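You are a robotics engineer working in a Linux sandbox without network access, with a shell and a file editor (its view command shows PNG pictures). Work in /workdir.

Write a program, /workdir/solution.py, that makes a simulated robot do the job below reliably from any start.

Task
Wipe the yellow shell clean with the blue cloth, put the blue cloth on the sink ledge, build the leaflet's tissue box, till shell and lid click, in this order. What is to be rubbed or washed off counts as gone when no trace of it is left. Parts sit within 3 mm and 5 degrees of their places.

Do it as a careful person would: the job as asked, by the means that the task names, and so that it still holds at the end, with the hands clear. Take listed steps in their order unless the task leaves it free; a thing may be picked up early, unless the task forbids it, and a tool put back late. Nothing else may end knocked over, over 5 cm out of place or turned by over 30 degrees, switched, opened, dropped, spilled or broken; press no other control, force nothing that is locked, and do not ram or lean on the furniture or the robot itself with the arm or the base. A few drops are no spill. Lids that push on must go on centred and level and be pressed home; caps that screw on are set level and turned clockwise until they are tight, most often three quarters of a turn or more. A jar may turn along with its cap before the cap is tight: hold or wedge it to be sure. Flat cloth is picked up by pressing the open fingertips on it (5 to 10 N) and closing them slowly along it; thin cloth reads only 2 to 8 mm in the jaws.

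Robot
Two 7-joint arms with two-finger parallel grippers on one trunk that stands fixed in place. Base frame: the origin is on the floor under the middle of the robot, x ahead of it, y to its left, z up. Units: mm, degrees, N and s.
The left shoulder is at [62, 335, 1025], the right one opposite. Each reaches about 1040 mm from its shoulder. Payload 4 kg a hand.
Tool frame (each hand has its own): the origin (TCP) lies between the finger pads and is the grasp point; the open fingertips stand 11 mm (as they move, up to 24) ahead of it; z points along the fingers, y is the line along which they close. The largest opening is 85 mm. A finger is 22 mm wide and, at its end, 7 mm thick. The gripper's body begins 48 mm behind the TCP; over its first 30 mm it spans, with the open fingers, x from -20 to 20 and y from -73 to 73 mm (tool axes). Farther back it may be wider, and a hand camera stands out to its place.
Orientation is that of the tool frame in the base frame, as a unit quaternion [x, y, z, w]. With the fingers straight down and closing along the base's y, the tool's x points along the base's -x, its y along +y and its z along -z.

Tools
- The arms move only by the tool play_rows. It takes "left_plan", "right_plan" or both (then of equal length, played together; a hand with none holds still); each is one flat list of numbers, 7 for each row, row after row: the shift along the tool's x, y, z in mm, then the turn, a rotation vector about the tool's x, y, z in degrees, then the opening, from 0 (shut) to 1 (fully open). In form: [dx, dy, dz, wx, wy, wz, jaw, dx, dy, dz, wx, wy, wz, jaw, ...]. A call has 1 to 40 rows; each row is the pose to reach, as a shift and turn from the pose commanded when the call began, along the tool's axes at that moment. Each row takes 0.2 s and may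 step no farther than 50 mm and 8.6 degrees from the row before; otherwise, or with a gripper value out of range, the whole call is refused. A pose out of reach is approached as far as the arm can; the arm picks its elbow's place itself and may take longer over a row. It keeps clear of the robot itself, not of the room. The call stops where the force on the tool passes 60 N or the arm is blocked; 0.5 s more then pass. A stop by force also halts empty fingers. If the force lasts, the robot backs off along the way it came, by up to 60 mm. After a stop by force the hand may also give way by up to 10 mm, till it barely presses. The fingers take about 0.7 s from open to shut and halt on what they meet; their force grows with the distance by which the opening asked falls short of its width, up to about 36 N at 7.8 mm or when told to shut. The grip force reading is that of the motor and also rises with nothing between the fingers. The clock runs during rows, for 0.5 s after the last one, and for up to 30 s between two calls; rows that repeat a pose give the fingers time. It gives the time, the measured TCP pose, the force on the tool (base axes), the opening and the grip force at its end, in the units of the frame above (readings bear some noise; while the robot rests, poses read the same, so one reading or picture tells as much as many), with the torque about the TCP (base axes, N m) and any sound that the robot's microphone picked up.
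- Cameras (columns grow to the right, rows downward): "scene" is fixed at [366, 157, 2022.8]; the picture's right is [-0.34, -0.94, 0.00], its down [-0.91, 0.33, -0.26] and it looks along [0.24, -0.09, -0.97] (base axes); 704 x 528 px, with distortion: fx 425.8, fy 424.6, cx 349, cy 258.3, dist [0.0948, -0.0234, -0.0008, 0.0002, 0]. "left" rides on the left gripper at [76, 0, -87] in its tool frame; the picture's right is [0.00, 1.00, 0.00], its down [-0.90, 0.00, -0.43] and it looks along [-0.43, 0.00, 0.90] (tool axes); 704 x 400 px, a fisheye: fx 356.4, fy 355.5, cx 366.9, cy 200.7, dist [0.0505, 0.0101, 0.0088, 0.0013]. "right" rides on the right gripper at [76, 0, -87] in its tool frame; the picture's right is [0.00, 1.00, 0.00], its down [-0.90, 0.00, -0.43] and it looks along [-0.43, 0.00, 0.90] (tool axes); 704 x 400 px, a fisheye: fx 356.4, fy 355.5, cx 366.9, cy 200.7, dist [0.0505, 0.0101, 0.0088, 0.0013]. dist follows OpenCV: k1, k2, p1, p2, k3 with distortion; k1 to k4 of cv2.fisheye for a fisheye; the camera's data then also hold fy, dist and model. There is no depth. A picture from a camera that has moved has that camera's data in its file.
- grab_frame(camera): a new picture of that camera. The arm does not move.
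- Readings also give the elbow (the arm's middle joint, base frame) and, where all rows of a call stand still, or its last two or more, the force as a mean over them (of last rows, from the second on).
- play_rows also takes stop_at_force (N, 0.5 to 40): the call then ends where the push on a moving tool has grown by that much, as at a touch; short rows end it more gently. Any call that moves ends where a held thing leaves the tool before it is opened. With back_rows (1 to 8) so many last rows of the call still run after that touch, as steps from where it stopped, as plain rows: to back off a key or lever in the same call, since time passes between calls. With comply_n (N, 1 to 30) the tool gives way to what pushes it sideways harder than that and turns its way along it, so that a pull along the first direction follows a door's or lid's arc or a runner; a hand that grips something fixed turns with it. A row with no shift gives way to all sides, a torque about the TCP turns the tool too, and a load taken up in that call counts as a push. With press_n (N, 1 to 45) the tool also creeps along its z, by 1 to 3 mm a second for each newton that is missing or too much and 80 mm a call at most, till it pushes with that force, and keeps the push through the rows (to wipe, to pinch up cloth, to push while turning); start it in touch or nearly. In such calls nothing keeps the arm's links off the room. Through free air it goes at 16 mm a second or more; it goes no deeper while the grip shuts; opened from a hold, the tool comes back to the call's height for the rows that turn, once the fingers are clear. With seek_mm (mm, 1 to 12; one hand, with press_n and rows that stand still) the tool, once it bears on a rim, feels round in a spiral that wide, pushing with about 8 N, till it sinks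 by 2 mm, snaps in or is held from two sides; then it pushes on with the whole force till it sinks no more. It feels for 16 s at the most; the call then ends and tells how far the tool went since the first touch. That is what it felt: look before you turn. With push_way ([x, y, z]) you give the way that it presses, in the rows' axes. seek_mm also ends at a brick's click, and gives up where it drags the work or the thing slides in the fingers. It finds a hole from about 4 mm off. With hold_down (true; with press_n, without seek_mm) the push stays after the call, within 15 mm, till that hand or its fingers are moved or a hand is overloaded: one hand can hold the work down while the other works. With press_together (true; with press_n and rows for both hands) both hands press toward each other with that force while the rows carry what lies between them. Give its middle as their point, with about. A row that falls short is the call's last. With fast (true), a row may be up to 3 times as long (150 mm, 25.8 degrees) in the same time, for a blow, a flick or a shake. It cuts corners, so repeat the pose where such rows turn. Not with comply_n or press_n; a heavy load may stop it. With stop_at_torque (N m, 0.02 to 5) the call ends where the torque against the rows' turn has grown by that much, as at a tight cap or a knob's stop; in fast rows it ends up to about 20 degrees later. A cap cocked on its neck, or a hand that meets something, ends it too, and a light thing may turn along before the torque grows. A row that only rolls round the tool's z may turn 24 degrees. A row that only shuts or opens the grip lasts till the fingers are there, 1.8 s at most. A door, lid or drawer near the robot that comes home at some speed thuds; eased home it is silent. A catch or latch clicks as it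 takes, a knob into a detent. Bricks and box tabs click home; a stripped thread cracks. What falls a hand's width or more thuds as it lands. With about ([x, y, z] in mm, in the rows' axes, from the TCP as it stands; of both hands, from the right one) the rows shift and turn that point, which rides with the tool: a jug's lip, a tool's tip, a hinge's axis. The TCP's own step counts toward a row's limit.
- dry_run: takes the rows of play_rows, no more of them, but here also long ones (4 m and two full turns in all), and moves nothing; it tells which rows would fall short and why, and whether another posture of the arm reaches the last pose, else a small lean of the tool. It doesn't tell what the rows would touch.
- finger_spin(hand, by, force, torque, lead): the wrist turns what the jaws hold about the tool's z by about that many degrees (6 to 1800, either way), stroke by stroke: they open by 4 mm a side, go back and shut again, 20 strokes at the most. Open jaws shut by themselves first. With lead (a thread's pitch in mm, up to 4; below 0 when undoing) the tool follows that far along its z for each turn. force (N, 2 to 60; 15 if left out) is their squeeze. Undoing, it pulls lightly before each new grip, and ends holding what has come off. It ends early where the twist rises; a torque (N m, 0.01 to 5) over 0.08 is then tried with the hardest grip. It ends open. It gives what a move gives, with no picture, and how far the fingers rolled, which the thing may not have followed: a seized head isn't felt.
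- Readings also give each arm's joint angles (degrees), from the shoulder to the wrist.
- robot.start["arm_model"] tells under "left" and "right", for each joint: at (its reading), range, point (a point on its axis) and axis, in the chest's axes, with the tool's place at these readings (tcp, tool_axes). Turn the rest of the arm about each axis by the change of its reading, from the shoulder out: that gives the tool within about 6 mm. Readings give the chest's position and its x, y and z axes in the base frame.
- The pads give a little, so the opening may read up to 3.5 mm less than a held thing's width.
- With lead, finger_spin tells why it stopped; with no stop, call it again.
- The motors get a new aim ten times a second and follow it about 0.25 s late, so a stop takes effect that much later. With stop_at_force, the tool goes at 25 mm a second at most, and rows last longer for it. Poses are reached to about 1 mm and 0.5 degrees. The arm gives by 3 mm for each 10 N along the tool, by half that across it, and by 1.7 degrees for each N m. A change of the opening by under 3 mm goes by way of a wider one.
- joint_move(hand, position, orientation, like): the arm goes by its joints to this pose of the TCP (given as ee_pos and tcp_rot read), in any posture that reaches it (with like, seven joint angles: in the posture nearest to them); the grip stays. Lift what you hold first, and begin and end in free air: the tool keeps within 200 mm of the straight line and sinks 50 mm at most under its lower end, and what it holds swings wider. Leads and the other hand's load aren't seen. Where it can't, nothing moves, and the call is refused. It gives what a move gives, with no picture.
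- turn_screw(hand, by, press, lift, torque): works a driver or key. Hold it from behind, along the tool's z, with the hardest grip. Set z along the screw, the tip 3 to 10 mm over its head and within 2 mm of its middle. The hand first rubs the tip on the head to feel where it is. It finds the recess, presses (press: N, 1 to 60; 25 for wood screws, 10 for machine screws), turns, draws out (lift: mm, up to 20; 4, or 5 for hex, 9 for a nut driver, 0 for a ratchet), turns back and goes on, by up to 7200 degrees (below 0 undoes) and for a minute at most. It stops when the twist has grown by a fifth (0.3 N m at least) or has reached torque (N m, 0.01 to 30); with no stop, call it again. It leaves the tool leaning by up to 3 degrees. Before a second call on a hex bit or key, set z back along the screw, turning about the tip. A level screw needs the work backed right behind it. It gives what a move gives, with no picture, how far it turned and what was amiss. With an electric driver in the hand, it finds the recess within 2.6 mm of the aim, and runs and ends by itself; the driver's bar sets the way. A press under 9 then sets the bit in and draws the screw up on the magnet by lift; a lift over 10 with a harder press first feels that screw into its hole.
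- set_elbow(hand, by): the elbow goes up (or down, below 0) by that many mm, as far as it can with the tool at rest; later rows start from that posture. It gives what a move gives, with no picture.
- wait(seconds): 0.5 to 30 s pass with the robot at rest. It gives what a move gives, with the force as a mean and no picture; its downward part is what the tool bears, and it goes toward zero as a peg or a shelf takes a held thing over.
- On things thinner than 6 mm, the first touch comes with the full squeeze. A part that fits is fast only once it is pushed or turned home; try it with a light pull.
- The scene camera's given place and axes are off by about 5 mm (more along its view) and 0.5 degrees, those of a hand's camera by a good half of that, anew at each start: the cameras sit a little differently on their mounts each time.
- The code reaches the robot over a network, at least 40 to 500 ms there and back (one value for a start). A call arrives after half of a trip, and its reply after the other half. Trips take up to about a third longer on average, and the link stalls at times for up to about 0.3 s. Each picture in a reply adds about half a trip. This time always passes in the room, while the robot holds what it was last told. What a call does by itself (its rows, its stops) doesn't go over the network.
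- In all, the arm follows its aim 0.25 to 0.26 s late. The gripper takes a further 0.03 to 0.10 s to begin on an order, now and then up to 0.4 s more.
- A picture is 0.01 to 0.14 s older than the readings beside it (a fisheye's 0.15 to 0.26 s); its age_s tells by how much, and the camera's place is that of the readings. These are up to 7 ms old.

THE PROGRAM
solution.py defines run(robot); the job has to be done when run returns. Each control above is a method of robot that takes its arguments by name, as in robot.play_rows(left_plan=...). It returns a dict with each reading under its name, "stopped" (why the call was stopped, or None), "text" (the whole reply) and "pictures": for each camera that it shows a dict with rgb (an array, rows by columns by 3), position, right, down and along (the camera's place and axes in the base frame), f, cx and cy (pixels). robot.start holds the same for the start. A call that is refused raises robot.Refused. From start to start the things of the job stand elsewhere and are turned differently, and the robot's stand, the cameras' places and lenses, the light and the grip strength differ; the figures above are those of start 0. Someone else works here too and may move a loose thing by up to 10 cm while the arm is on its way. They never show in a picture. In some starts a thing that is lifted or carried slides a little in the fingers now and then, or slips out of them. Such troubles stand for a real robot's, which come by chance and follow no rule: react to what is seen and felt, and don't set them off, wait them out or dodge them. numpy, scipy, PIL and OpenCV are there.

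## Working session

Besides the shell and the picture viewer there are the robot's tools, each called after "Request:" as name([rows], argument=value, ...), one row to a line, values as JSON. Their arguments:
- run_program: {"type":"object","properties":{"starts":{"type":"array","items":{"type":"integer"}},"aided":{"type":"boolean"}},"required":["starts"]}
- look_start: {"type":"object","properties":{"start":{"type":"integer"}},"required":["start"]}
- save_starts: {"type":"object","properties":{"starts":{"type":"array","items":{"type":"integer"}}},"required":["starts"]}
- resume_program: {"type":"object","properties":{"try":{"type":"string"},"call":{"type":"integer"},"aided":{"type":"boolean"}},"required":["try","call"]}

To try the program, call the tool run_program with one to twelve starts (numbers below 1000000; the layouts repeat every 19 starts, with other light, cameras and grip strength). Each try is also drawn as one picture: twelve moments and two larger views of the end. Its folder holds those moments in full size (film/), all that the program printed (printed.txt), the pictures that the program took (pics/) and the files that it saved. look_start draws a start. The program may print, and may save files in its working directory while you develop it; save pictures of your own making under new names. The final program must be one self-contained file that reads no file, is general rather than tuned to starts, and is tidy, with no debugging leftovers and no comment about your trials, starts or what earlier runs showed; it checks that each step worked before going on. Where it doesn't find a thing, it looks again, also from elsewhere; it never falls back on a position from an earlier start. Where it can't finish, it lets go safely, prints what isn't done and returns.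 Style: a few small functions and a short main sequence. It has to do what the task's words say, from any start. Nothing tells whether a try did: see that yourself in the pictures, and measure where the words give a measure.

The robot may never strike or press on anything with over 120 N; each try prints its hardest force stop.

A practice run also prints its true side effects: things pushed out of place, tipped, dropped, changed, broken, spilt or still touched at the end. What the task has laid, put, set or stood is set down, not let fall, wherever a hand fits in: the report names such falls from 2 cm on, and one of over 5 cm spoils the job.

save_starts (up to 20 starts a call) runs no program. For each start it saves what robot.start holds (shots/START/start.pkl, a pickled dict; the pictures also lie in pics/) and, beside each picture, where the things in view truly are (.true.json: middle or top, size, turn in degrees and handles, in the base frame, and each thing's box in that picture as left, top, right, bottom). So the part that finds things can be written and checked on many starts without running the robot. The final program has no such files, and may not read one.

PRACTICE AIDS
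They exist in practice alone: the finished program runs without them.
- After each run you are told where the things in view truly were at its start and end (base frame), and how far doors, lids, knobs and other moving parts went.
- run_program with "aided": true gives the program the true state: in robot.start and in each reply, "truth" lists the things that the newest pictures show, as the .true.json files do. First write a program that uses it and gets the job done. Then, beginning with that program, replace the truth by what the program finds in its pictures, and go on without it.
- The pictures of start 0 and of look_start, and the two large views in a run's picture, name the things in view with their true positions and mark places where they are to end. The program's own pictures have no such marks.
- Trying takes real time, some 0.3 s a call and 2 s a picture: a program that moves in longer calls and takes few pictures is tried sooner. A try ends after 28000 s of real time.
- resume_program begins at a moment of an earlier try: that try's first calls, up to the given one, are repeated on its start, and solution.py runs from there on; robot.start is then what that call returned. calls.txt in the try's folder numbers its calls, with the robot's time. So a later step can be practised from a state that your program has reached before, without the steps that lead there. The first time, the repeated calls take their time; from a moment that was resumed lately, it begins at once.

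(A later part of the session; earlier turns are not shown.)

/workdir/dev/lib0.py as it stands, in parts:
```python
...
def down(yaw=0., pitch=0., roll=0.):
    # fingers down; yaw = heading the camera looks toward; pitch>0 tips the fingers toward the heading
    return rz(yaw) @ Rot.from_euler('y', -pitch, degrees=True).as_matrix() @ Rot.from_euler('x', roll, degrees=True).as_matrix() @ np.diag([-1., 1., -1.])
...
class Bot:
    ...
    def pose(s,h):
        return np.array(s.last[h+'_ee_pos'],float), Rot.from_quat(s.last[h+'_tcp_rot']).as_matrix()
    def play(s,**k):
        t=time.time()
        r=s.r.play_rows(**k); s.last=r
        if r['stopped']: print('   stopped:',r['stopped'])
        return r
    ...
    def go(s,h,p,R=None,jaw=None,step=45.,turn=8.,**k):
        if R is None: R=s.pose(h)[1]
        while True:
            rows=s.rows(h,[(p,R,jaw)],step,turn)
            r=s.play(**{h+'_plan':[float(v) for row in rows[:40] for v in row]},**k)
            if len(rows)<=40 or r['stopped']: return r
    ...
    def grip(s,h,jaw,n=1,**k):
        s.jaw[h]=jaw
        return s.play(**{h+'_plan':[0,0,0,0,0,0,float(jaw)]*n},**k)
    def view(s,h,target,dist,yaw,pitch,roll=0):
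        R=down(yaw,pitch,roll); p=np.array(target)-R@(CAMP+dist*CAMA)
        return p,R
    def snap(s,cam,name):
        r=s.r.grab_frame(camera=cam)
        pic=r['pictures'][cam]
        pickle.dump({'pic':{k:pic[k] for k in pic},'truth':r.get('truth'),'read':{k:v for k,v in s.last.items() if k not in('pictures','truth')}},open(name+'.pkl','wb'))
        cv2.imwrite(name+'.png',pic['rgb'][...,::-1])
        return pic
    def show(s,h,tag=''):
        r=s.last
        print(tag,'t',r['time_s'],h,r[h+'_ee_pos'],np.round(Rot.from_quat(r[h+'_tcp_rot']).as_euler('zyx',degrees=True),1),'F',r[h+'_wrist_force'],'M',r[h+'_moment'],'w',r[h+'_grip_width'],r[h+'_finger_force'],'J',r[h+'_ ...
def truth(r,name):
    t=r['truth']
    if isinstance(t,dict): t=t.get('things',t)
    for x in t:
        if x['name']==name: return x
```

View /workdir/v/c.png

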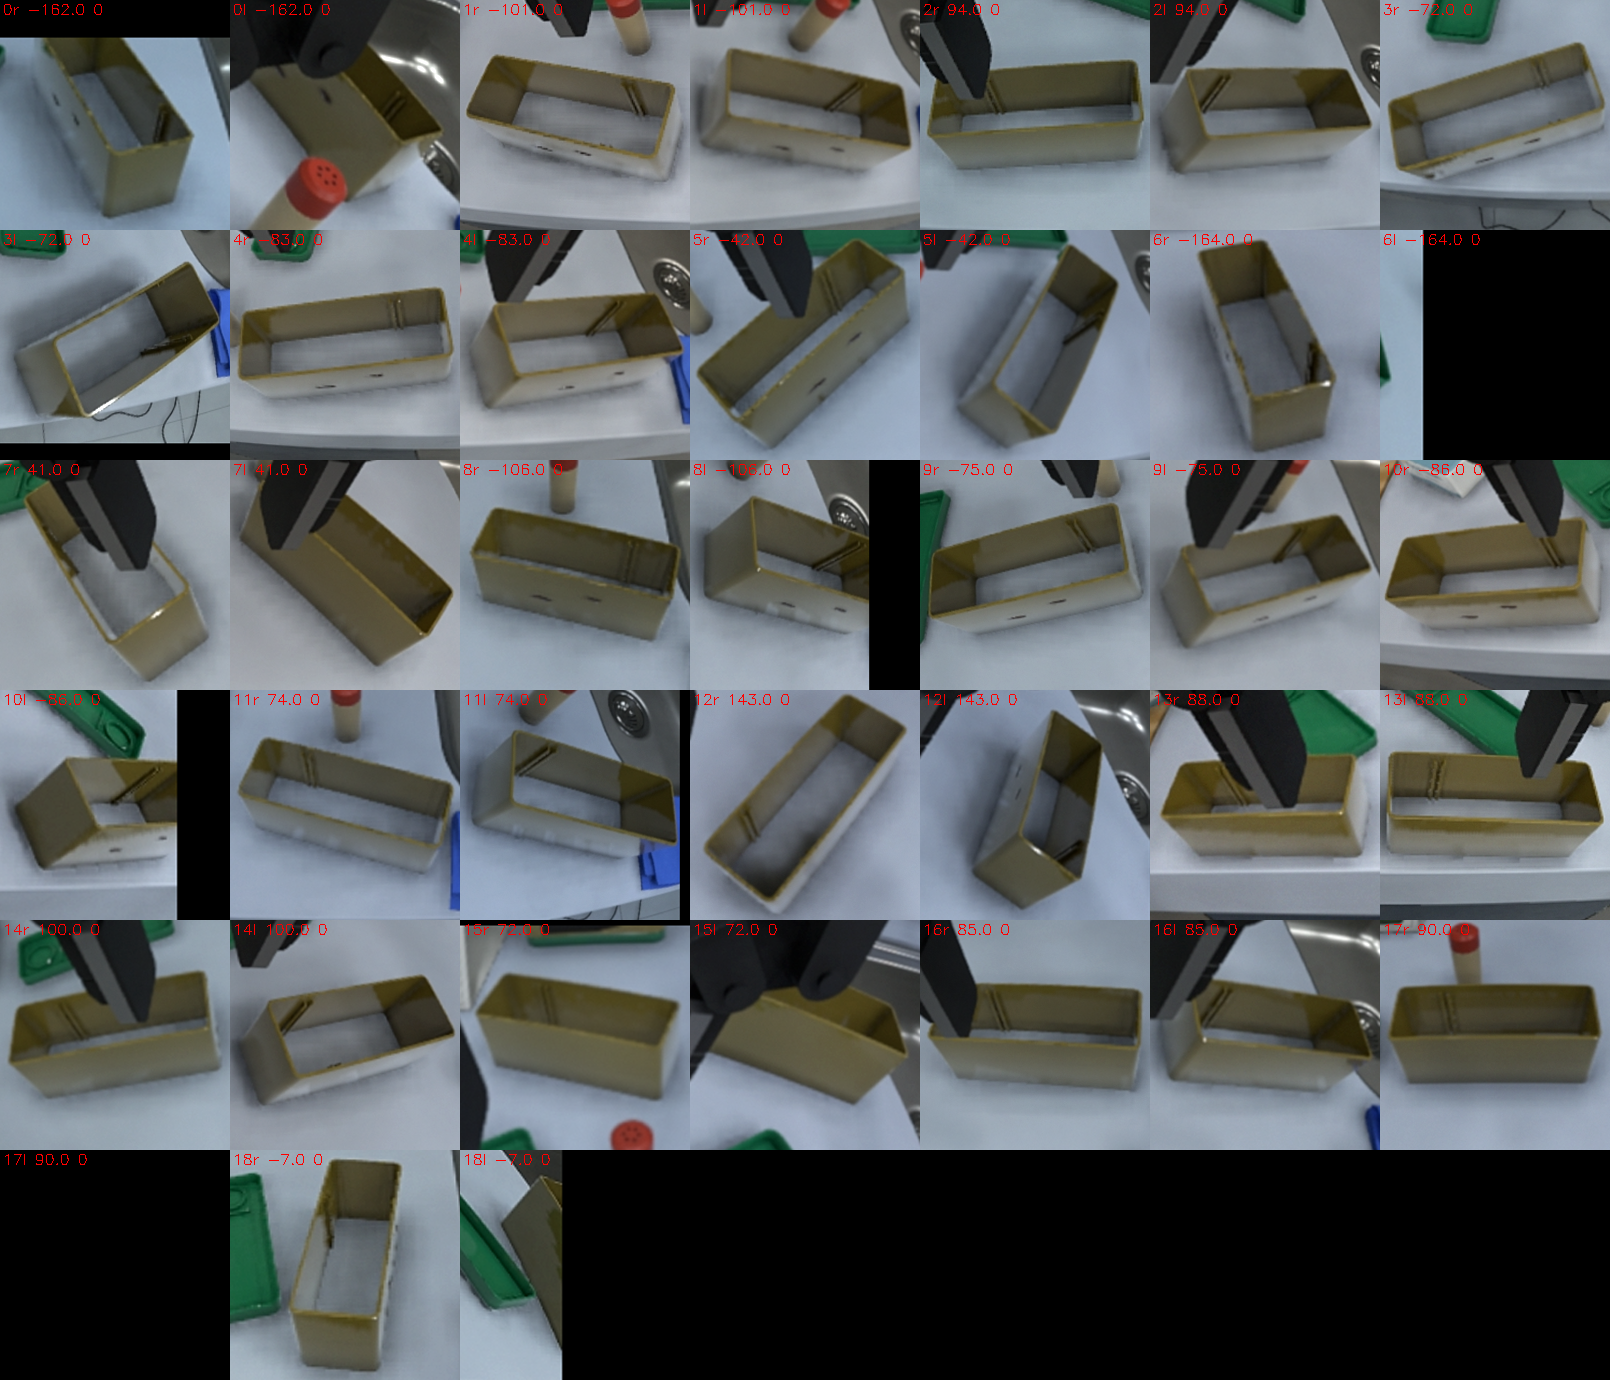

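```bash
cd /workdir && python3 -c "
import json,pickle,numpy as np
for i in range(19):
    s=pickle.load(open(f'shots/{i}/start.pkl','rb'))
    print(i, s['left_joint angles'], s['right_joint angles'], s['left_tcp_rot'], [ (round(p['f']),round(p['cx']),round(p['cy']),p['model'][:3]) for p in s['pictures'].values()], s['pictures']['left']['rgb'].shape, s['pictures']['scene']['rgb'].shape)
    t=json.load(open(f'shots/{i}/pics/000_scene.true.json'))['things']
    print('      ',[(x['name'],x['tilt']) for x in t if x.get('tilt')], s['pictures']['left']['dist'])
"; cd runs/002_start0; python3 ../../dev/mont.py shell_c.png --crop 160 100 560 300 -s 3.5 -f -g 1.5 -c 1 -o /workdir/v/a.png
```

```text
0 [21.0, 22.6, -17.5, 75.4, 6.7, 83.0, 141.9] [-38.5, 21.1, -80.1, 84.0, 20.7, 92.1, 139.8] [0.0, 1.0, 0.0, 0.0] [(426, 349, 258, 'rad'), (356, 367, 201, 'fis'), (356, 367, 201, 'fis')] (400, 704, 3) (528, 704, 3)
       [] [0.0505 0.0101 0.0088 0.0013]
1 [41.1, 31.6, 2.6, 42.5, -1.5, 105.8, 140.7] [37.2, 19.8, 71.2, 76.7, -18.8, 96.3, -149.3] [0.0, 1.0, -0.001, 0.0] [(445, 349, 258, 'rad'), (356, 367, 201, 'fis'), (356, 367, 201, 'fis')] (400, 704, 3) (528, 704, 3)
       [] [0.0505 0.0101 0.0088 0.0013]
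2 [39.9, 12.4, 0.1, 73.2, 0.0, 94.4, 140.3] [117.5, -30.0, 67.6, 90.7, 28.1, 100.4, 132.5] [0.0, 1.0, 0.0, 0.0] [(382, 349, 258, 'rad'), (356, 367, 201, 'fis'), (356, 367, 201, 'fis')] (400, 704, 3) (528, 704, 3)
       [] [0.0505 0.0101 0.0088 0.0013]
3 [15.3, 19.9, -22.4, 69.0, 7.4, 92.5, 143.9] [123.9, -28.8, 70.5, 82.2, 28.3, 106.1, 132.5] [0.0, 1.0, 0.0, 0.0] [(616, 349, 258, 'rad'), (356, 367, 201, 'fis'), (356, 367, 201, 'fis')] (400, 704, 3) (528, 704, 3)
       [] [0.0505 0.0101 0.0088 0.0013]
4 [36.7, 9.1, -0.4, 79.5, 0.1, 91.4, 142.9] [134.8, -21.0, 90.9, 78.9, 21.3, 100.0, 140.0] [0.0, 1.0, 0.0, 0.0] [(501, 349, 258, 'rad'), (356, 367, 201, 'fis'), (356, 367, 201, 'fis')] (400, 704, 3) (528, 704, 3)
       [] [0.0505 0.0101 0.0088 0.0013]
5 [12.5, 19.0, -24.6, 69.2, 7.8, 93.4, 144.5] [120.3, -28.2, 71.6, 89.0, 27.1, 99.5, 133.8] [0.0, 1.0, 0.0, 0.0] [(344, 349, 258, 'rad'), (356, 367, 201, 'fis'), (356, 367, 201, 'fis')] (400, 704, 3) (528, 704, 3)
       [] [0.0505 0.0101 0.0088 0.0013]
6 [-18.1, 23.1, 27.3, 65.8, -10.4, 93.4, -137.1] [-37.4, 16.9, -74.2, 79.1, 16.3, 95.9, 145.5] [0.0, 1.0, 0.0, 0.0] [(586, 349, 258, 'rad'), (356, 367, 201, 'fis'), (356, 367, 201, 'fis')] (400, 704, 3) (528, 704, 3)
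       [] [0.0505 0.0101 0.0088 0.0013]
7 [-21.0, 20.3, -62.9, 80.7, 18.0, 89.7, 139.6] [-30.1, 19.3, -69.1, 85.4, 18.0, 87.6, 141.4] [0.0, 1.0, -0.001, 0.001] [(708, 349, 258, 'rad'), (356, 367, 201, 'fis'), (356, 367, 201, 'fis')] (400, 704, 3) (528, 704, 3)
       [] [0.0505 0.0101 0.0088 0.0013]
8 [28.7, 38.1, -7.7, 40.9, 4.8, 101.2, 146.2] [109.9, -28.0, 61.7, 84.7, 25.7, 107.7, 137.0] [0.0, 1.0, 0.0, 0.0] [(384, 349, 258, 'rad'), (356, 367, 201, 'fis'), (356, 367, 201, 'fis')] (400, 704, 3) (528, 704, 3)
       [] [0.0505 0.0101 0.0088 0.0013]
9 [31.1, 6.3, -3.9, 77.2, 0.4, 96.5, 145.1] [-38.4, 35.9, -85.2, 81.0, 35.9, 94.4, 137.5] [0.0, 1.0, 0.0, 0.0] [(562, 349, 258, 'rad'), (356, 367, 201, 'fis'), (356, 367, 201, 'fis')] (400, 704, 3) (528, 704, 3)
       [] [0.0505 0.0101 0.0088 0.0013]
10 [-5.2, 5.0, 37.7, 79.4, -3.1, 96.6, -137.6] [-17.7, 17.3, -53.6, 85.7, 13.9, 84.0, 144.0] [0.0, 1.0, 0.0, 0.0] [(394, 349, 258, 'rad'), (356, 367, 201, 'fis'), (356, 367, 201, 'fis')] (400, 704, 3) (528, 704, 3)
       [] [0.0505 0.0101 0.0088 0.0013]
11 [20.4, 21.6, -17.9, 70.8, 6.5, 88.5, 142.8] [54.7, -2.5, 26.0, 79.5, 1.1, 102.7, 151.5] [0.0, 1.0, 0.0, 0.0] [(408, 349, 258, 'rad'), (356, 367, 201, 'fis'), (356, 367, 201, 'fis')] (400, 704, 3) (528, 704, 3)
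       [] [0.0505 0.0101 0.0088 0.0013]
12 [0.5, 3.8, -14.4, 91.4, 0.9, 85.0, 165.1] [17.8, 21.5, -21.0, 71.8, 7.6, 88.1, 142.2] [0.0, 1.0, 0.0, 0.0] [(397, 349, 258, 'rad'), (356, 367, 201, 'fis'), (356, 367, 201, 'fis')] (400, 704, 3) (528, 704, 3)
       [('slim tissue pack', 5)] [0.0505 0.0101 0.0088 0.0013]
13 [6.9, 14.3, -23.6, 77.4, 5.7, 89.5, 150.1] [32.5, 4.5, -0.6, 78.8, 0.0, 96.6, 146.9] [0.0, 1.0, 0.0, 0.0] [(386, 349, 258, 'rad'), (356, 367, 201, 'fis'), (356, 367, 201, 'fis')] (400, 704, 3) (528, 704, 3)
       [('slim tissue pack', 6)] [0.0505 0.0101 0.0088 0.0013]
14 [8.0, 18.2, -28.8, 72.3, 8.6, 91.6, 144.7] [108.2, -25.0, 65.3, 86.5, 23.3, 103.4, 140.6] [0.0, 1.0, 0.0, 0.0] [(358, 349, 258, 'rad'), (356, 367, 201, 'fis'), (356, 367, 201, 'fis')] (400, 704, 3) (528, 704, 3)
       [('slim tissue pack', 14)] [0.0505 0.0101 0.0088 0.0013]
15 [21.0, 24.2, -20.1, 73.3, 8.2, 83.8, 139.6] [104.8, -30.4, 55.1, 85.8, 26.3, 110.6, 136.1] [0.0, 1.0, 0.0, 0.0] [(514, 349, 258, 'rad'), (356, 367, 201, 'fis'), (356, 367, 201, 'fis')] (400, 704, 3) (528, 704, 3)
       [] [0.0505 0.0101 0.0088 0.0013]
16 [-4.7, 13.8, -36.4, 74.7, 8.1, 94.1, 149.7] [-10.7, 16.9, -46.6, 81.3, 12.2, 87.0, 144.6] [0.0, 1.0, 0.0, 0.001] [(525, 349, 258, 'rad'), (356, 367, 201, 'fis'), (356, 367, 201, 'fis')] (400, 704, 3) (528, 704, 3)
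       [] [0.0505 0.0101 0.0088 0.0013]
17 [-17.1, 23.7, 27.9, 59.8, -11.0, 98.8, -138.7] [-45.1, 22.0, -87.1, 85.1, 22.1, 93.4, 139.5] [0.0, 1.0, 0.0, 0.0] [(457, 349, 258, 'rad'), (356, 367, 201, 'fis'), (356, 367, 201, 'fis')] (400, 704, 3) (528, 704, 3)
       [] [0.0505 0.0101 0.0088 0.0013]
18 [-28.4, 4.6, 12.5, 90.6, -1.0, 84.9, -139.0] [32.0, 2.9, 0.5, 79.5, 0.0, 97.6, 148.4] [0.0, 1.0, 0.0, 0.0] [(510, 349, 258, 'rad'), (356, 367, 201, 'fis'), (356, 367, 201, 'fis')] (400, 704, 3) (528, 704, 3)
       [] [0.0505 0.0101 0.0088 0.0013]
```

View /workdir/v/a.png

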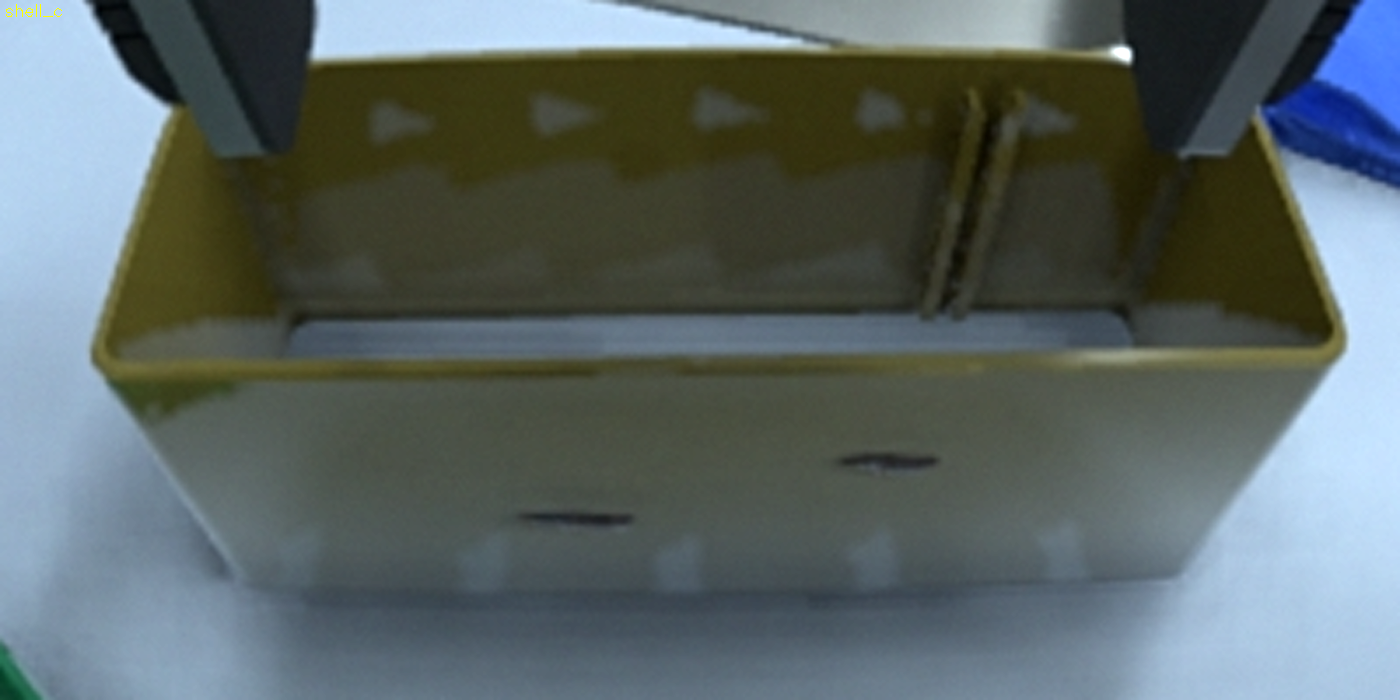

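```bash
cd /workdir && cat > dev/cam.py <<'EOF'
import numpy as np, cv2, pickle, json
from scipy.spatial.transform import Rotation as Rot
class View:
    def __init__(s,pic):
        s.rgb=pic['rgb']; s.p=np.array(pic['position'],float)
        R=np.array([pic['right'],pic['down'],pic['along']],float).T
        u,_,v=np.linalg.svd(R); s.R=u@v
        s.f=np.array([pic['f'],pic.get('fy',pic['f'])]); s.c=np.array([pic['cx'],pic['cy']]); s.k=np.array(pic['dist'],float); s.fish=pic['model']=='fisheye'
    def px(s,P):
        q=(np.asarray(P,float)-s.p)@s.R
        if s.fish:
            r=np.hypot(q[...,0],q[...,1])+1e-9; t=np.arctan2(r,q[...,2]); t2=t*t
            d=t*(1+t2*(s.k[0]+t2*(s.k[1]+t2*(s.k[2]+t2*s.k[3]))))
            return q[...,:2]*(d/r)[...,None]*s.f+s.c
        x=q[...,:2]/np.maximum(q[...,2:],1); r2=np.minimum((x*x).sum(-1),2.5); k=s.k
        g=1+r2*(k[0]+r2*(k[1]+r2*k[4])); xy=x[...,0]*x[...,1]
        return np.stack([x[...,0]*g+2*k[2]*xy+k[3]*(r2+2*x[...,0]**2),x[...,1]*g+k[2]*(r2+2*x[...,1]**2)+2*k[3]*xy],-1)*s.f+s.c
    def ray(s,uv):
        uv=np.asarray(uv,float).reshape(-1,1,2); K=np.array([[s.f[0],0,s.c[0]],[0,s.f[1],s.c[1]],[0,0,1]])
        x=(cv2.fisheye.undistortPoints(uv,K,s.k) if s.fish else cv2.undistortPoints(uv,K,s.k))[:,0]
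        d=np.c_[x,np.ones(len(x))]@s.R.T
        return d/np.linalg.norm(d,axis=1)[:,None]
    def on(s,uv,z):
        d=s.ray(uv); return s.p+d*((z-s.p[2])/d[:,2])[:,None]
    def plane(s,o,a,b,ra,rb,res):
        A,B=np.meshgrid(np.arange(ra[0],ra[1],res),np.arange(rb[0],rb[1],res))
        uv=s.px(np.array(o)+A[...,None]*np.array(a)+B[...,None]*np.array(b)).astype(np.float32)
        return cv2.remap(s.rgb,uv[...,0],uv[...,1],cv2.INTER_CUBIC)
def load(f):
    d=pickle.load(open(f,'rb')); return View(d['pic'])
def start(i):
    s=pickle.load(open(f'/workdir/shots/{i}/start.pkl','rb'))
    t={}
    for c in ('left','right','scene'):
        t.update({x['name']:x for x in json.load(open(f'/workdir/shots/{i}/pics/000_{c}.true.json'))['things']})
    return s,t
EOF
cd dev; python3 -c "
from cam import *
s,t=start(2); v=View(s['pictures']['scene']); L=np.array(t['sink ledge']['top'])
o=v.plane(L,[0,-1,0],[-1,0,0],(-1600,500),(-750,200),1.5)[...,::-1].copy()
for y in range(-1600,500,100):
    cv2.line(o,(int((y+1600)/1.5),0),(int((y+1600)/1.5),8),(0,0,255)); cv2.putText(o,str(-y),(int((y+1600)/1.5),20),0,0.4,(0,0,255))
for x in range(-700,200,100):
    cv2.line(o,(0,int((x+750)/1.5)),(8,int((x+750)/1.5)),(0,0,255)); cv2.putText(o,str(-x),(10,int((x+750)/1.5)),0,0.4,(0,0,255))
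cv2.rectangle(o,(int((1600-185)/1.5),int(700/1.5)),(int((1600+185)/1.5),int(800/1.5)),(0,255,0))
cv2.imwrite('../v/a.png',np.clip(o*1.4,0,255).astype(np.uint8))
# cabinet lower front edge
for i,uv in ((2,[(0,118),(200,0)]),(5,[(0,308),(215,0)]),(10,[(0,102),(160,0)]),(8,[(527,0),(703,205)])):
    s,t=start(i); v=View(s['pictures']['scene']); L=np.array(t['sink ledge']['top'])
    print(i,[ (z,(v.on(uv,z)-L)[:,0].round()) for z in (1400,1500,1600,1700,1800)])
"
```

```text
2 [(1400, array([574., 564.])), (1500, array([473., 465.])), (1600, array([373., 366.])), (1700, array([273., 268.])), (1800, array([173., 169.]))]
5 [(1400, array([526., 593.])), (1500, array([435., 491.])), (1600, array([344., 390.])), (1700, array([253., 288.])), (1800, array([162., 186.]))]
10 [(1400, array([651., 643.])), (1500, array([534., 527.])), (1600, array([416., 411.])), (1700, array([299., 295.])), (1800, array([182., 178.]))]
8 [(1400, array([543., 572.])), (1500, array([454., 478.])), (1600, array([365., 385.])), (1700, array([275., 291.])), (1800, array([186., 198.]))]
```

View /workdir/v/a.png

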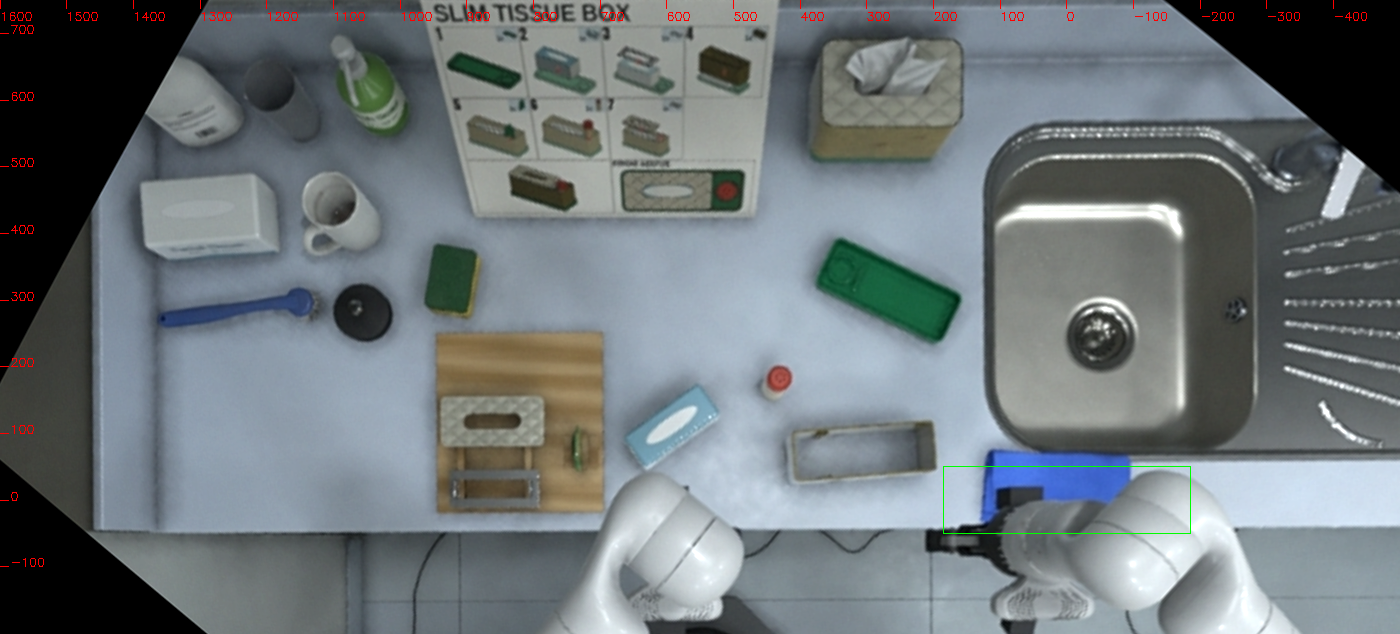

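```bash
cd /workdir/dev && cat > kin.py <<'EOF'
class Kin:
    def __init__(s,start,h):
        m=start['arm_model'][h]; s.h=h
        C=np.array(start['chest axes'],float).T; c=np.array(start['chest position'],float)
        s.q0=np.array(m['at']); s.lim=np.array(m['range'])
        s.pt=np.array(m['point'])@C.T+c; s.ax=np.array(m['axis'])@C.T; s.ax/=np.linalg.norm(s.ax,axis=1)[:,None]
        s.p0=C@np.array(m['tcp'])+c; s.R0=C@np.array(m['tool_axes']).T
        s.sign=1 if h=='left' else -1
        s.sh=np.array([s.pt[0][0],s.pt[0][1],s.pt[1][2]])
    def fk(s,q):
        R=np.eye(3); t=np.zeros(3); P=[];A=[]
        for i in range(7):
            P.append(R@s.pt[i]+t); A.append(R@s.ax[i])
            r=cv2.Rodrigues(s.ax[i]*np.radians(q[i]-s.q0[i]))[0]
            t=t+R@(s.pt[i]-r@s.pt[i]); R=R@r
        return R@s.p0+t,R@s.R0,np.array(P),np.array(A)
    def ik(s,p,R,q=None):
        if q is None:
            w=np.array(p)-309.5*R[:,2]-s.sh; hd=np.degrees(np.arctan2(w[1],w[0]))
            q=np.array([-s.sign*hd,35,0,65,0,80,0.])
            Rq=s.fk(q)[1]; M=Rq.T@R
            q[6]=s.sign*np.degrees(np.arctan2(M[1,0]-M[0,1],M[0,0]+M[1,1]))
        q=np.array(q,float)
        for it in range(60):
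            pp,RR,P,A=s.fk(q)
            e=np.r_[(p-pp)/300,Rot.from_matrix(R@RR.T).as_rotvec()]
            J=np.vstack([np.cross(A,pp-P).T/300,A.T]); J[:,2]=0
            if np.abs(e).max()<1e-3: break
            q+=np.clip(np.degrees(J.T@np.linalg.solve(J@J.T+2e-4*np.eye(6),e)),-12,12)
            q=np.clip(q,s.lim[:,0],s.lim[:,1])
        return q,np.abs(e).max()<3e-3
EOF
cat lib0.py kin.py > /tmp/k.py; cat >> /tmp/k.py <<'EOF'
s=pickle.load(open('/workdir/shots/3/start.pkl','rb'))
for h in ('left','right'):
    k=Kin(s,h)
    for p,y in (([500,0,900],0),([500,0,900],90),([500,0,900],180),([700,k.sign*330,900],180),([760,k.sign*330,900],180),([720,k.sign*330,1000],180),([250,k.sign*600,1150],180)):
        t=time.time(); q,ok=k.ik(np.array(p,float),down(y)); print(h,p,y,q.round(),ok,round(time.time()-t,3))
    for z in (870,900,950,1000,1050,1100,1150,1200):
        out=[]
        for tilt in (0,-10,-20,-30):
            r=500
            while k.ik(np.array([60+r,k.sign*330,z],float),down(180,tilt))[1]: r+=10
            out.append(r-10)
        print(z,out)
EOF
python3 /tmp/k.py
```

```text
left [500, 0, 900] 0 [ 37.  40.   0.  77.   0.  64. 143.] True 0.004
left [500, 0, 900] 90 [37. 40.  0. 77.  0. 64. 53.] True 0.001
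left [500, 0, 900] 180 [ 37.  40.   0.  77.   0.  64. -37.] True 0.001
left [700, 330, 900] 180 [-0. 53.  0. 51.  0. 77.  0.] True 0.001
left [760, 330, 900] 180 [-0. 67.  0. 20.  0. 93.  0.] True 0.002
left [720, 330, 1000] 180 [-0. 56.  0. 24.  0. 99.  0.] True 0.002
left [250, 600, 1150] 180 [-55.   2.   0.  85.   0.  93.  55.] True 0.001
870 [710, 770, 820, 880]
900 [710, 760, 820, 870]
950 [690, 750, 800, 860]
1000 [670, 730, 790, 840]
1050 [650, 710, 760, 820]
1100 [620, 680, 740, 800]
1150 [580, 650, 710, 770]
1200 [520, 600, 670, 740]
right [500, 0, 900] 0 [ 37.  40.   0.  77.   0.  64. 143.] True 0.001
right [500, 0, 900] 90 [  37.   40.    0.   77.    0.   64. -127.] True 0.001
right [500, 0, 900] 180 [ 37.  40.   0.  77.  -0.  64. -37.] True 0.001
right [700, -330, 900] 180 [-0. 53.  0. 51. -0. 77.  0.] True 0.001
right [760, -330, 900] 180 [-0. 67.  0. 20. -0. 93.  0.] True 0.001
right [720, -330, 1000] 180 [-0. 56.  0. 24. -0. 99.  0.] True 0.002
right [250, -600, 1150] 180 [-55.   2.   0.  85.  -0.  93.  55.] True 0.001
870 [710, 770, 820, 880]
900 [710, 760, 820, 870]
950 [690, 750, 800, 860]
1000 [670, 730, 790, 840]
1050 [650, 710, 760, 820]
1100 [620, 680, 740, 800]
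1150 [580, 650, 710, 770]
1200 [520, 600, 670, 740]
```

```bash
cd /workdir/dev && cat > lib1.py <<'EOF'
def jm(b,h,p,R):
    if not hasattr(b,'k'): b.k={x:Kin(b.r.start,x) for x in ('left','right')}
    q,ok=b.k[h].ik(np.array(p,float),R)
    if not ok: print('no ik',h,p); return False
    try:
        b.last=b.r.joint_move(hand=h,position=[float(v) for v in p],orientation=[float(v) for v in Rot.from_matrix(R).as_quat()],like=[float(v) for v in q])
    except b.r.Refused as e:
        print('refused',e); return False
    if b.last['stopped']: print('jm stopped',b.last['stopped'])
    return True
def look(b,h,name,tg,d,yaw,pitch,via=None):
    p,R=b.view(h,tg,d,yaw,pitch)
    if via:
        b.go(h,[*b.pose(h)[0][:2],via])
        if not jm(b,h,[p[0],p[1],via],R): return
    b.go(h,p,R); b.show(h,name); print('    err',(b.pose(h)[0]-p).round(1)); b.snap(h,name)
EOF
cat > e2.py <<'EOF'
def run(robot):
    b=Bot(robot); t0=time.time()
    jm(b,'left',[350,550,1150],down(180)); print(b.last['text'])
    jm(b,'right',[350,-450,1150],down(180)); b.show('right')
    b.snap('scene','scene')
    h='right'; sh=[493,-109,905]
    look(b,h,'sv_r',[480,-150,850],430,180,-25,via=1150)
    look(b,h,'sh0',sh,230,195,-25)
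    look(b,h,'sh1',sh,200,105,-10)
    look(b,h,'sh2',sh,200,285,-10)
    look(b,h,'sh3',np.array(sh)+[13,-48,15],150,285,-25)
    look(b,h,'sh4',np.array(sh)+[13,-48,15],150,195,0)
    look(b,h,'pot0',[623,-159,920],170,150,0)
    b.go(h,[400,-400,1100],down(180))
    h='left'; bs=[511,101,859]
    look(b,h,'sv_l',[500,250,850],430,180,-25,via=1150)
    look(b,h,'bs0',bs,220,97,-25)
    look(b,h,'bs1',bs,200,97,10)
    look(b,h,'bs2',bs,200,187,0)
    look(b,h,'bs3',np.array(bs)+[-70,-8,0],135,187,-10)
    look(b,h,'bs4',np.array(bs)+[70,8,0],135,187,-10)
    b.go(h,[500,120,1000])
    look(b,h,'bs5',bs,200,277,0)
    b.go(h,[500,120,1000])
    look(b,h,'pk0',[457,253,900],200,166,-25)
    look(b,h,'fr0',[410,490,875],180,180,-25)
    look(b,h,'fr1',[410,490,875],170,90,10)
    look(b,h,'ld0',[508,490,880],180,180,-25)
    look(b,h,'ld1',[508,490,880],190,180,25)
    look(b,h,'ld2',[508,490,880],190,90,25)
    look(b,h,'dv0',[465,363,900],180,90,25)
    b.go(h,[400,250,1050],down(180))
    for w in (1,.8,.6,.4,.2,0):
        b.go(h,[600,280,900] if w<1 else [600,280,1000],down(180),w); b.go(h,[600,280,885]); b.grip(h,w,3)
        b.snap(h,'jaw%d'%(w*10))
        r=b.go(h,[600,280,850],step=2,stop_at_force=3); b.show(h,'touch %.1f'%w)
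    print(r['text'])
    b.go(h,[600,280,1000]); 
    print(time.time()-t0)
    h='right'
    b.go(h,[394,-403,900],down(180),0.6)
    r=b.go(h,[394,-403,850],step=2,stop_at_force=3); b.show(h,'cloth touch')
    r=b.play(right_plan=[v for j in np.r_[.6,.6,np.linspace(.6,0,10),0,0] for v in (0,0,0,0,0,0,float(j))],press_n=8); b.jaw[h]=0; b.show(h,'pinch'); print(r['text'])
    b.go(h,[394,-403,1100],step=20); b.show(h,'lift')
    b.snap('scene','c_scene'); b.snap('right','c_right')
    b.go('left',[450,-50,1050],down(270,60)); b.show('left'); b.snap('left','c_left'); print(truth(b.last,'blue cloth'))
    print(time.time()-t0)
EOF
cat lib0.py kin.py lib1.py e2.py > ../solution.py
```

```text
(no output)
```

Request:
run_program(starts=[9], aided=true)

```text
start 9: the program ran to its end; ended at 142 s after 92 calls; force stops 0; side effects: blue cloth is still touched; picture: runs/003_start9/film.png
truly, at the start (base frame, mm): blue cloth middle [394.0, -403.0, 856.0], its own corners [[345.0, -290.0, 851.0], [347.0, -308.0, 860.0], [361.0, -293.0, 857.0], [359.0, -298.0, 855.0]], 27% lying open; yellow shell middle [493.0, -109.0, 889.0], turned -75.0 degrees; sink ledge top [387.0, -435.0, 850.0], turned -90.0 degrees; green box base middle [511.0, 101.0, 859.0], turned -173.0 degrees; slim tissue pack middle [457.0, 253.0, 876.0], turned 76.0 degrees; steel press frame middle [410.0, 490.0, 880.0], turned -90.0 degrees; green divider middle [465.0, 363.0, 894.0], turned -90.0 degrees; toothpick pot middle [623.0, -159.0, 897.0], turned -17.0 degrees; quilted lid middle [508.0, 490.0, 879.0], turned -90.0 degrees
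truly, at the end (base frame, mm): blue cloth middle [398.0, -399.0, 1037.0], its own corners [[358.0, -370.0, 968.0], [358.0, -359.0, 1004.0], [373.0, -355.0, 988.0], [369.0, -372.0, 982.0]], 11% lying open; yellow shell middle [493.0, -109.0, 889.0], turned -75.0 degrees; sink ledge top [387.0, -435.0, 850.0], turned -90.0 degrees; green box base middle [511.0, 101.0, 859.0], turned -173.0 degrees; slim tissue pack middle [457.0, 253.0, 876.0], turned 76.0 degrees; steel press frame middle [410.0, 490.0, 880.0], turned -90.0 degrees; toothpick pot middle [623.0, -159.0, 897.0], turned -17.0 degrees; quilted lid middle [508.0, 490.0, 879.0], turned -90.0 degrees
 0.1
right_joint angles: [-12.8, 4.6, -0.3, 92.2, 0.0, 82.8, 12.6]
right_elbow: [90.6, -343.6, 1443.7]
left joints allow a turn about the tool's z of: [230.0, -160.0]
chest position: [0.1, -0.1, 1024.7]
chest axes: [[1.0, 0.0, 0.0], [0.0, 1.0, 0.0], [0.0, 0.0, 1.0]]
stopped in row 8 (left hand): the force on the tool changed by as much as was asked; the commanded pose now lies on the row's line, as far along as the tool got
177.83025979995728
   stopped: stopped in row 13 (right hand): the force on the tool changed by as much as was asked; the commanded pose now lies on the row's line, as far along as the tool got
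cloth touch t 129.3 right [394.6, -404.0, 878.4] [ 0.000e+00 -1.000e-01 -1.799e+02] F [0.1, 0.7, 2.0] M [0.0, 0.0, -0.02] w 51.2 0.2 J [-12.9, 18.8, -0.2, 119.8, 0.1, 41.6, 12.7]
pinch t 134.3 right [395.7, -403.8, 881.9] [-1.0e-01  2.0e-01 -1.8e+02] F [-0.3, 0.2, 7.8] M [-0.02, 0.0, -0.01] w 8.8 32.4 J [-12.9, 18.3, -0.2, 119.6, 0.0, 41.9, 12.8]
time_s: 134.3
left_ee_pos: [602.0, 279.6, 1000.5]
left_tcp_rot: [1.0, -0.001, 0.001, 0.0]
left_wrist_force: [0.8, 0.3, 0.1]
left_mean force: [-0.06, 0.14, 0.05]
left_moment: [0.01, 0.0, 0.03]
left_grip_width: 0.0
left_finger_force: 26.7
left_joint angles: [159.5, -40.5, 132.2, 68.7, 29.1, 82.5, -23.4]
left_elbow: [318.6, 410.1, 1347.5]
right_ee_pos: [395.7, -403.8, 881.9]
right_tcp_rot: [1.0, 0.001, 0.002, 0.0]
right_wrist_force: [-0.3, 0.2, 7.8]
right_mean force: [-0.21, 0.64, 8.46]
right_moment: [-0.02, 0.0, -0.01]
right_grip_width: 8.8
right_finger_force: 32.4
right_joint angles: [-12.9, 18.3, -0.2, 119.6, 0.0, 41.9, 12.8]
right_elbow: [189.5, -363.6, 1423.1]
right joints allow a turn about the tool's z of: [270.0, -240.0]
chest position: [0.0, 0.0, 1024.7]
chest axes: [[1.0, 0.0, 0.0001], [0.0, 1.0, -0.0001], [-0.0001, 0.0001, 1.0]]
lift t 137.9 right [395.3, -402.0, 1095.1] [-1.0e-01  0.0e+00  1.8e+02] F [0.3, -0.6, -0.5] M [-0.02, -0.01, -0.01] w 8.8 31.0 J [-12.4, 4.2, 0.0, 93.0, -0.1, 82.7, 12.5]
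 t 141.9 left [448.6, -49.9, 1051.0] [-9.020e+01 -1.000e-01  1.201e+02] F [-0.8, 0.5, 0.1] M [0.03, 0.0, 0.0] w 0.0 26.0 J [152.5, -36.0, 118.5, 109.0, -45.0, 33.7, -76.8]
{'name': 'blue cloth', 'centre': [398.0, -399.0, 1037.0], 'corners': [[457.0, -345.0, 1019.0], [358.0, -359.0, 1004.0], [348.0, -437.0, 993.0], [447.0, -437.0, 992.0]], 'top_z': 1095.0, 'own_corners': [[358.0, -371.0, 968.0], [358.0, -359.0, 1004.0], [373.0, -355.0, 988.0], [369.0, -372.0, 982.0]], 'lies_open': 0.11}
280.1781713962555
```

```bash
cd /workdir/runs/003_start9; grep -E "^[a-z_0-9. ]+ t [0-9]|err|refus|no ik" printed.txt | cut -c1-200; python3 ../../dev/mont.py sv_r.png sv_l.png sh0.png sh1.png sh3.png sh4.png -g 1.3 -o /workdir/v/a.png;  python3 ../../dev/mont.py bs0.png bs1.png bs3.png bs4.png pot0.png pk0.png -g 1.3 -o /workdir/v/b.png; python3 ../../dev/mont.py fr0.png fr1.png ld1.png dv0.png c_left.png c_right.png -g 1.3 -f -o /workdir/v/c.png
```

```text
sv_r t 18.4 right [451.1, -149.6, 1168.0] [  -0.2   24.8 -179.6] F [-0.4, 0.4, -0.4] M [0.02, 0.0, 0.04] w 85.3 0.0 J [24.9, 0.5, -9.3, 88.9, 14.3, 70.1, -36.6]
    err [ 0.4  0.4 -1. ]
sh0 t 19.9 right [463.8, -117.0, 1024.5] [ -16.3   24.5 -173.5] F [-0.3, -0.2, -0.3] M [0.02, 0.07, -0.03] w 85.3 0.1 J [24.1, 6.9, -10.0, 109.3, 14.7, 40.8, -28.1]
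    err [ 0.3 -0.1  0.5]
sh1 t 23.2 right [490.7, -102.8, 1000.3] [ 75.1   2.2 170.5] F [1.2, 0.0, 0.0] M [-0.01, 0.04, 0.0] w 85.3 0.1 J [36.7, 28.5, 5.1, 78.0, 7.1, 76.8, -108.8]
    err [-0.6 -0.3  1.3]
sh2 t 28.6 right [494.9, -114.9, 998.9] [-104.9   -2.8 -170.2] F [-0.6, 0.0, -0.5] M [-0.01, -0.03, 0.01] w 85.3 0.0 J [-4.2, 30.7, -39.1, 82.4, 9.5, 70.5, 71.8]
    err [ 0.2  0.6 -0.1]
sh3 t 30.5 right [514.2, -185.2, 958.7] [-103.8   -5.9 -155.8] F [-0.4, -0.2, 0.6] M [-0.01, 0.01, -0.03] w 85.3 0.1 J [-25.1, 37.9, -45.8, 87.4, 1.4, 64.2, 90.4]
    err [ 0.1  1.9 -0.3]
sh4 t 34.4 right [494.3, -162.9, 967.6] [ -15.1   -0.  -179.9] F [0.3, 0.4, -0.4] M [0.0, 0.01, 0.02] w 85.3 0.2 J [11.6, 26.0, -13.8, 88.7, 6.5, 66.1, -11.6]
    err [-0.4 -2.9 -0.9]
pot0 t 36.4 right [622.8, -157.2, 986.5] [ 30.4  -0.3 179.8] F [0.0, 0.0, 0.2] M [0.0, 0.0, -0.02] w 85.3 0.0 J [16.4, 41.6, -1.2, 56.4, 0.9, 82.4, -47.8]
    err [ 2.5  0.2 -0.1]
sv_l t 44.7 left [470.3, 250.2, 1170.1] [-1.000e-01  2.500e+01  1.799e+02] F [-1.4, 0.6, 0.4] M [-0.01, 0.04, -0.04] w 85.0 0.0 J [11.0, -3.1, -4.2, 91.9, 6.6, 67.1, -16.6]
    err [-0.4  0.2  1.1]
bs0 t 47.7 left [507.9, 134.2, 966.7] [ 83.7   2.9 155.5] F [0.4, -0.2, -0.4] M [0.01, 0.01, -0.02] w 85.0 0.1 J [2.3, 24.0, -9.1, 97.4, -24.6, 53.8, 86.4]
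    err [ 0.6  2.8 -1.3]
bs1 t 49.6 left [513.1, 74.8, 949.0] [  83.1   -1.1 -170.3] F [1.1, 0.4, 0.1] M [0.02, -0.02, -0.01] w 85.0 0.0 J [35.1, 37.4, 2.6, 72.1, 6.1, 76.9, 48.4]
    err [-1.  -0.5 -0.6]
bs2 t 52.9 left [521.4, 101.6, 953.3] [  -7.    -0.2 -179.8] F [-0.1, 0.0, 0.0] M [0.02, 0.0, -0.02] w 85.0 0.0 J [39.7, 33.1, 22.6, 80.3, -12.8, 69.4, -22.9]
    err [ 0.8 -0.6  0.6]
bs3 t 54.5 left [417.4, 87.0, 888.4] [  -7.4   10.  -178.7] F [-0.3, 0.1, 0.9] M [0.0, 0.01, -0.02] w 85.0 0.1 J [57.9, 24.3, 25.2, 111.3, -5.1, 39.1, -38.8]
    err [ 0.2 -3.1 -1.9]
bs4 t 56.0 left [557.5, 107.3, 892.4] [  -6.6    9.8 -179.1] F [0.1, -0.4, 0.4] M [0.05, 0.0, 0.0] w 85.0 0.0 J [41.4, 35.4, 23.1, 89.9, -11.2, 48.6, -23.0]
    err [0.3 1.2 2.1]
bs5 t 60.6 left [507.9, 113.2, 953.0] [-97.1  -0.4 179.9] F [0.2, 0.0, 0.1] M [-0.01, 0.02, 0.01] w 85.0 0.1 J [51.8, 34.6, 44.0, 84.6, -24.8, 71.2, -101.8]
    err [-1.9  2.6  0.3]
pk0 t 65.4 left [426.1, 260.3, 990.9] [ 15.2  24.3 173.8] F [0.6, 0.2, -0.2] M [0.03, -0.03, 0.04] w 85.0 0.0 J [56.4, -5.4, 44.5, 127.4, 5.5, 31.6, -1.4]
    err [-1.  -0.1  1.9]
fr0 t 68.2 left [379.6, 491.0, 942.8] [-1.000e-01  2.510e+01  1.799e+02] F [-0.3, -1.0, -0.2] M [0.03, 0.03, 0.02] w 85.0 0.0 J [62.5, -15.4, 93.4, 133.1, 4.3, 24.8, 30.2]
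    err [ 0.5  1.  -1.2]
fr1 t 72.2 left [412.0, 479.7, 942.6] [  90.     0.  -169.9] F [-0.2, -1.3, 0.8] M [0.04, -0.01, 0.0] w 85.0 0.1 J [111.0, -31.1, 106.3, 112.2, 44.3, 66.4, 66.2]
    err [ 2.  -1.8  1.5]
ld0 t 75.3 left [476.6, 492.3, 947.9] [  -0.5   25.1 -179.8] F [0.0, 1.1, -0.2] M [-0.02, -0.05, 0.01] w 85.0 0.1 J [99.8, -20.3, 119.9, 120.2, 16.3, 26.8, 11.8]
    err [-0.5  2.3 -1.1]
ld1 t 77.8 left [548.7, 487.4, 954.7] [   0.4  -25.  -179.8] F [-0.3, 0.0, 0.2] M [0.02, 0.01, 0.0] w 85.0 0.0 J [150.5, -55.1, 141.9, 49.3, 31.5, 108.3, 1.8]
    err [-0.  -2.6  0.3]
ld2 t 81.0 left [506.6, 449.8, 954.1] [  90.2   -0.3 -154.8] F [-0.5, -0.4, 0.5] M [0.03, -0.03, -0.06] w 85.0 0.1 J [142.6, -36.6, 122.3, 98.1, 55.6, 79.2, 52.8]
    err [-1.4  0.5 -0.3]
dv0 t 82.4 left [465.8, 331.7, 969.3] [  90.     0.4 -155.1] F [-1.4, -0.1, -0.2] M [-0.02, -0.01, -0.01] w 85.0 0.1 J [155.6, -32.3, 120.5, 101.4, 48.5, 82.7, 39.8]
    err [0.8 1.7 1.2]
touch 1.0 t 93.6 left [600.1, 282.6, 868.6] [   0.2   -0.2 -179.8] F [-0.2, 0.6, 0.8] M [0.05, 0.02, 0.05] w 85.0 0.5 J [161.1, -46.5, 140.2, 81.8, 31.5, 63.4, -26.3]
touch 0.8 t 99.9 left [600.5, 281.3, 866.8] [ 1.000e-01 -1.000e-01  1.799e+02] F [-0.4, -0.2, 0.1] M [0.04, -0.03, 0.03] w 68.3 0.4 J [160.9, -46.7, 139.9, 82.0, 31.6, 62.9, -26.4]
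touch 0.6 t 105.4 left [600.6, 279.6, 870.6] [1.0e-01 2.0e-01 1.8e+02] F [-0.1, 0.5, 1.0] M [-0.02, 0.01, -0.02] w 51.1 0.0 J [161.1, -46.3, 139.8, 82.0, 31.6, 63.1, -26.7]
touch 0.4 t 111.6 left [599.3, 280.8, 873.1] [1.0e-01 2.0e-01 1.8e+02] F [-0.2, 0.0, 0.3] M [0.03, 0.03, 0.02] w 34.7 0.1 J [160.3, -46.3, 138.5, 82.2, 32.3, 63.6, -27.2]
touch 0.2 t 117.4 left [599.5, 281.0, 874.4] [ -0.5  -0.3 179.9] F [0.9, 0.4, 0.1] M [-0.02, 0.01, 0.0] w 17.2 0.0 J [159.9, -46.9, 137.4, 81.3, 32.8, 65.0, -27.9]
touch 0.0 t 123.2 left [598.3, 279.9, 874.0] [1.0e-01 0.0e+00 1.8e+02] F [-0.4, 0.2, 1.3] M [0.03, 0.06, -0.02] w 0.0 26.5 J [159.4, -46.9, 136.4, 82.1, 33.9, 64.5, -28.5]
cloth touch t 129.3 right [394.6, -404.0, 878.4] [ 0.000e+00 -1.000e-01 -1.799e+02] F [0.1, 0.7, 2.0] M [0.0, 0.0, -0.02] w 51.2 0.2 J [-12.9, 18.8, -0.2, 119.8, 0.1, 41.6, 12.7]
pinch t 134.3 right [395.7, -403.8, 881.9] [-1.0e-01  2.0e-01 -1.8e+02] F [-0.3, 0.2, 7.8] M [-0.02, 0.0, -0.01] w 8.8 32.4 J [-12.9, 18.3, -0.2, 119.6, 0.0, 41.9, 12.8]
lift t 137.9 right [395.3, -402.0, 1095.1] [-1.0e-01  0.0e+00  1.8e+02] F [0.3, -0.6, -0.5] M [-0.02, -0.01, -0.01] w 8.8 31.0 J [-12.4, 4.2, 0.0, 93.0, -0.1, 82.7, 12.5]
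```

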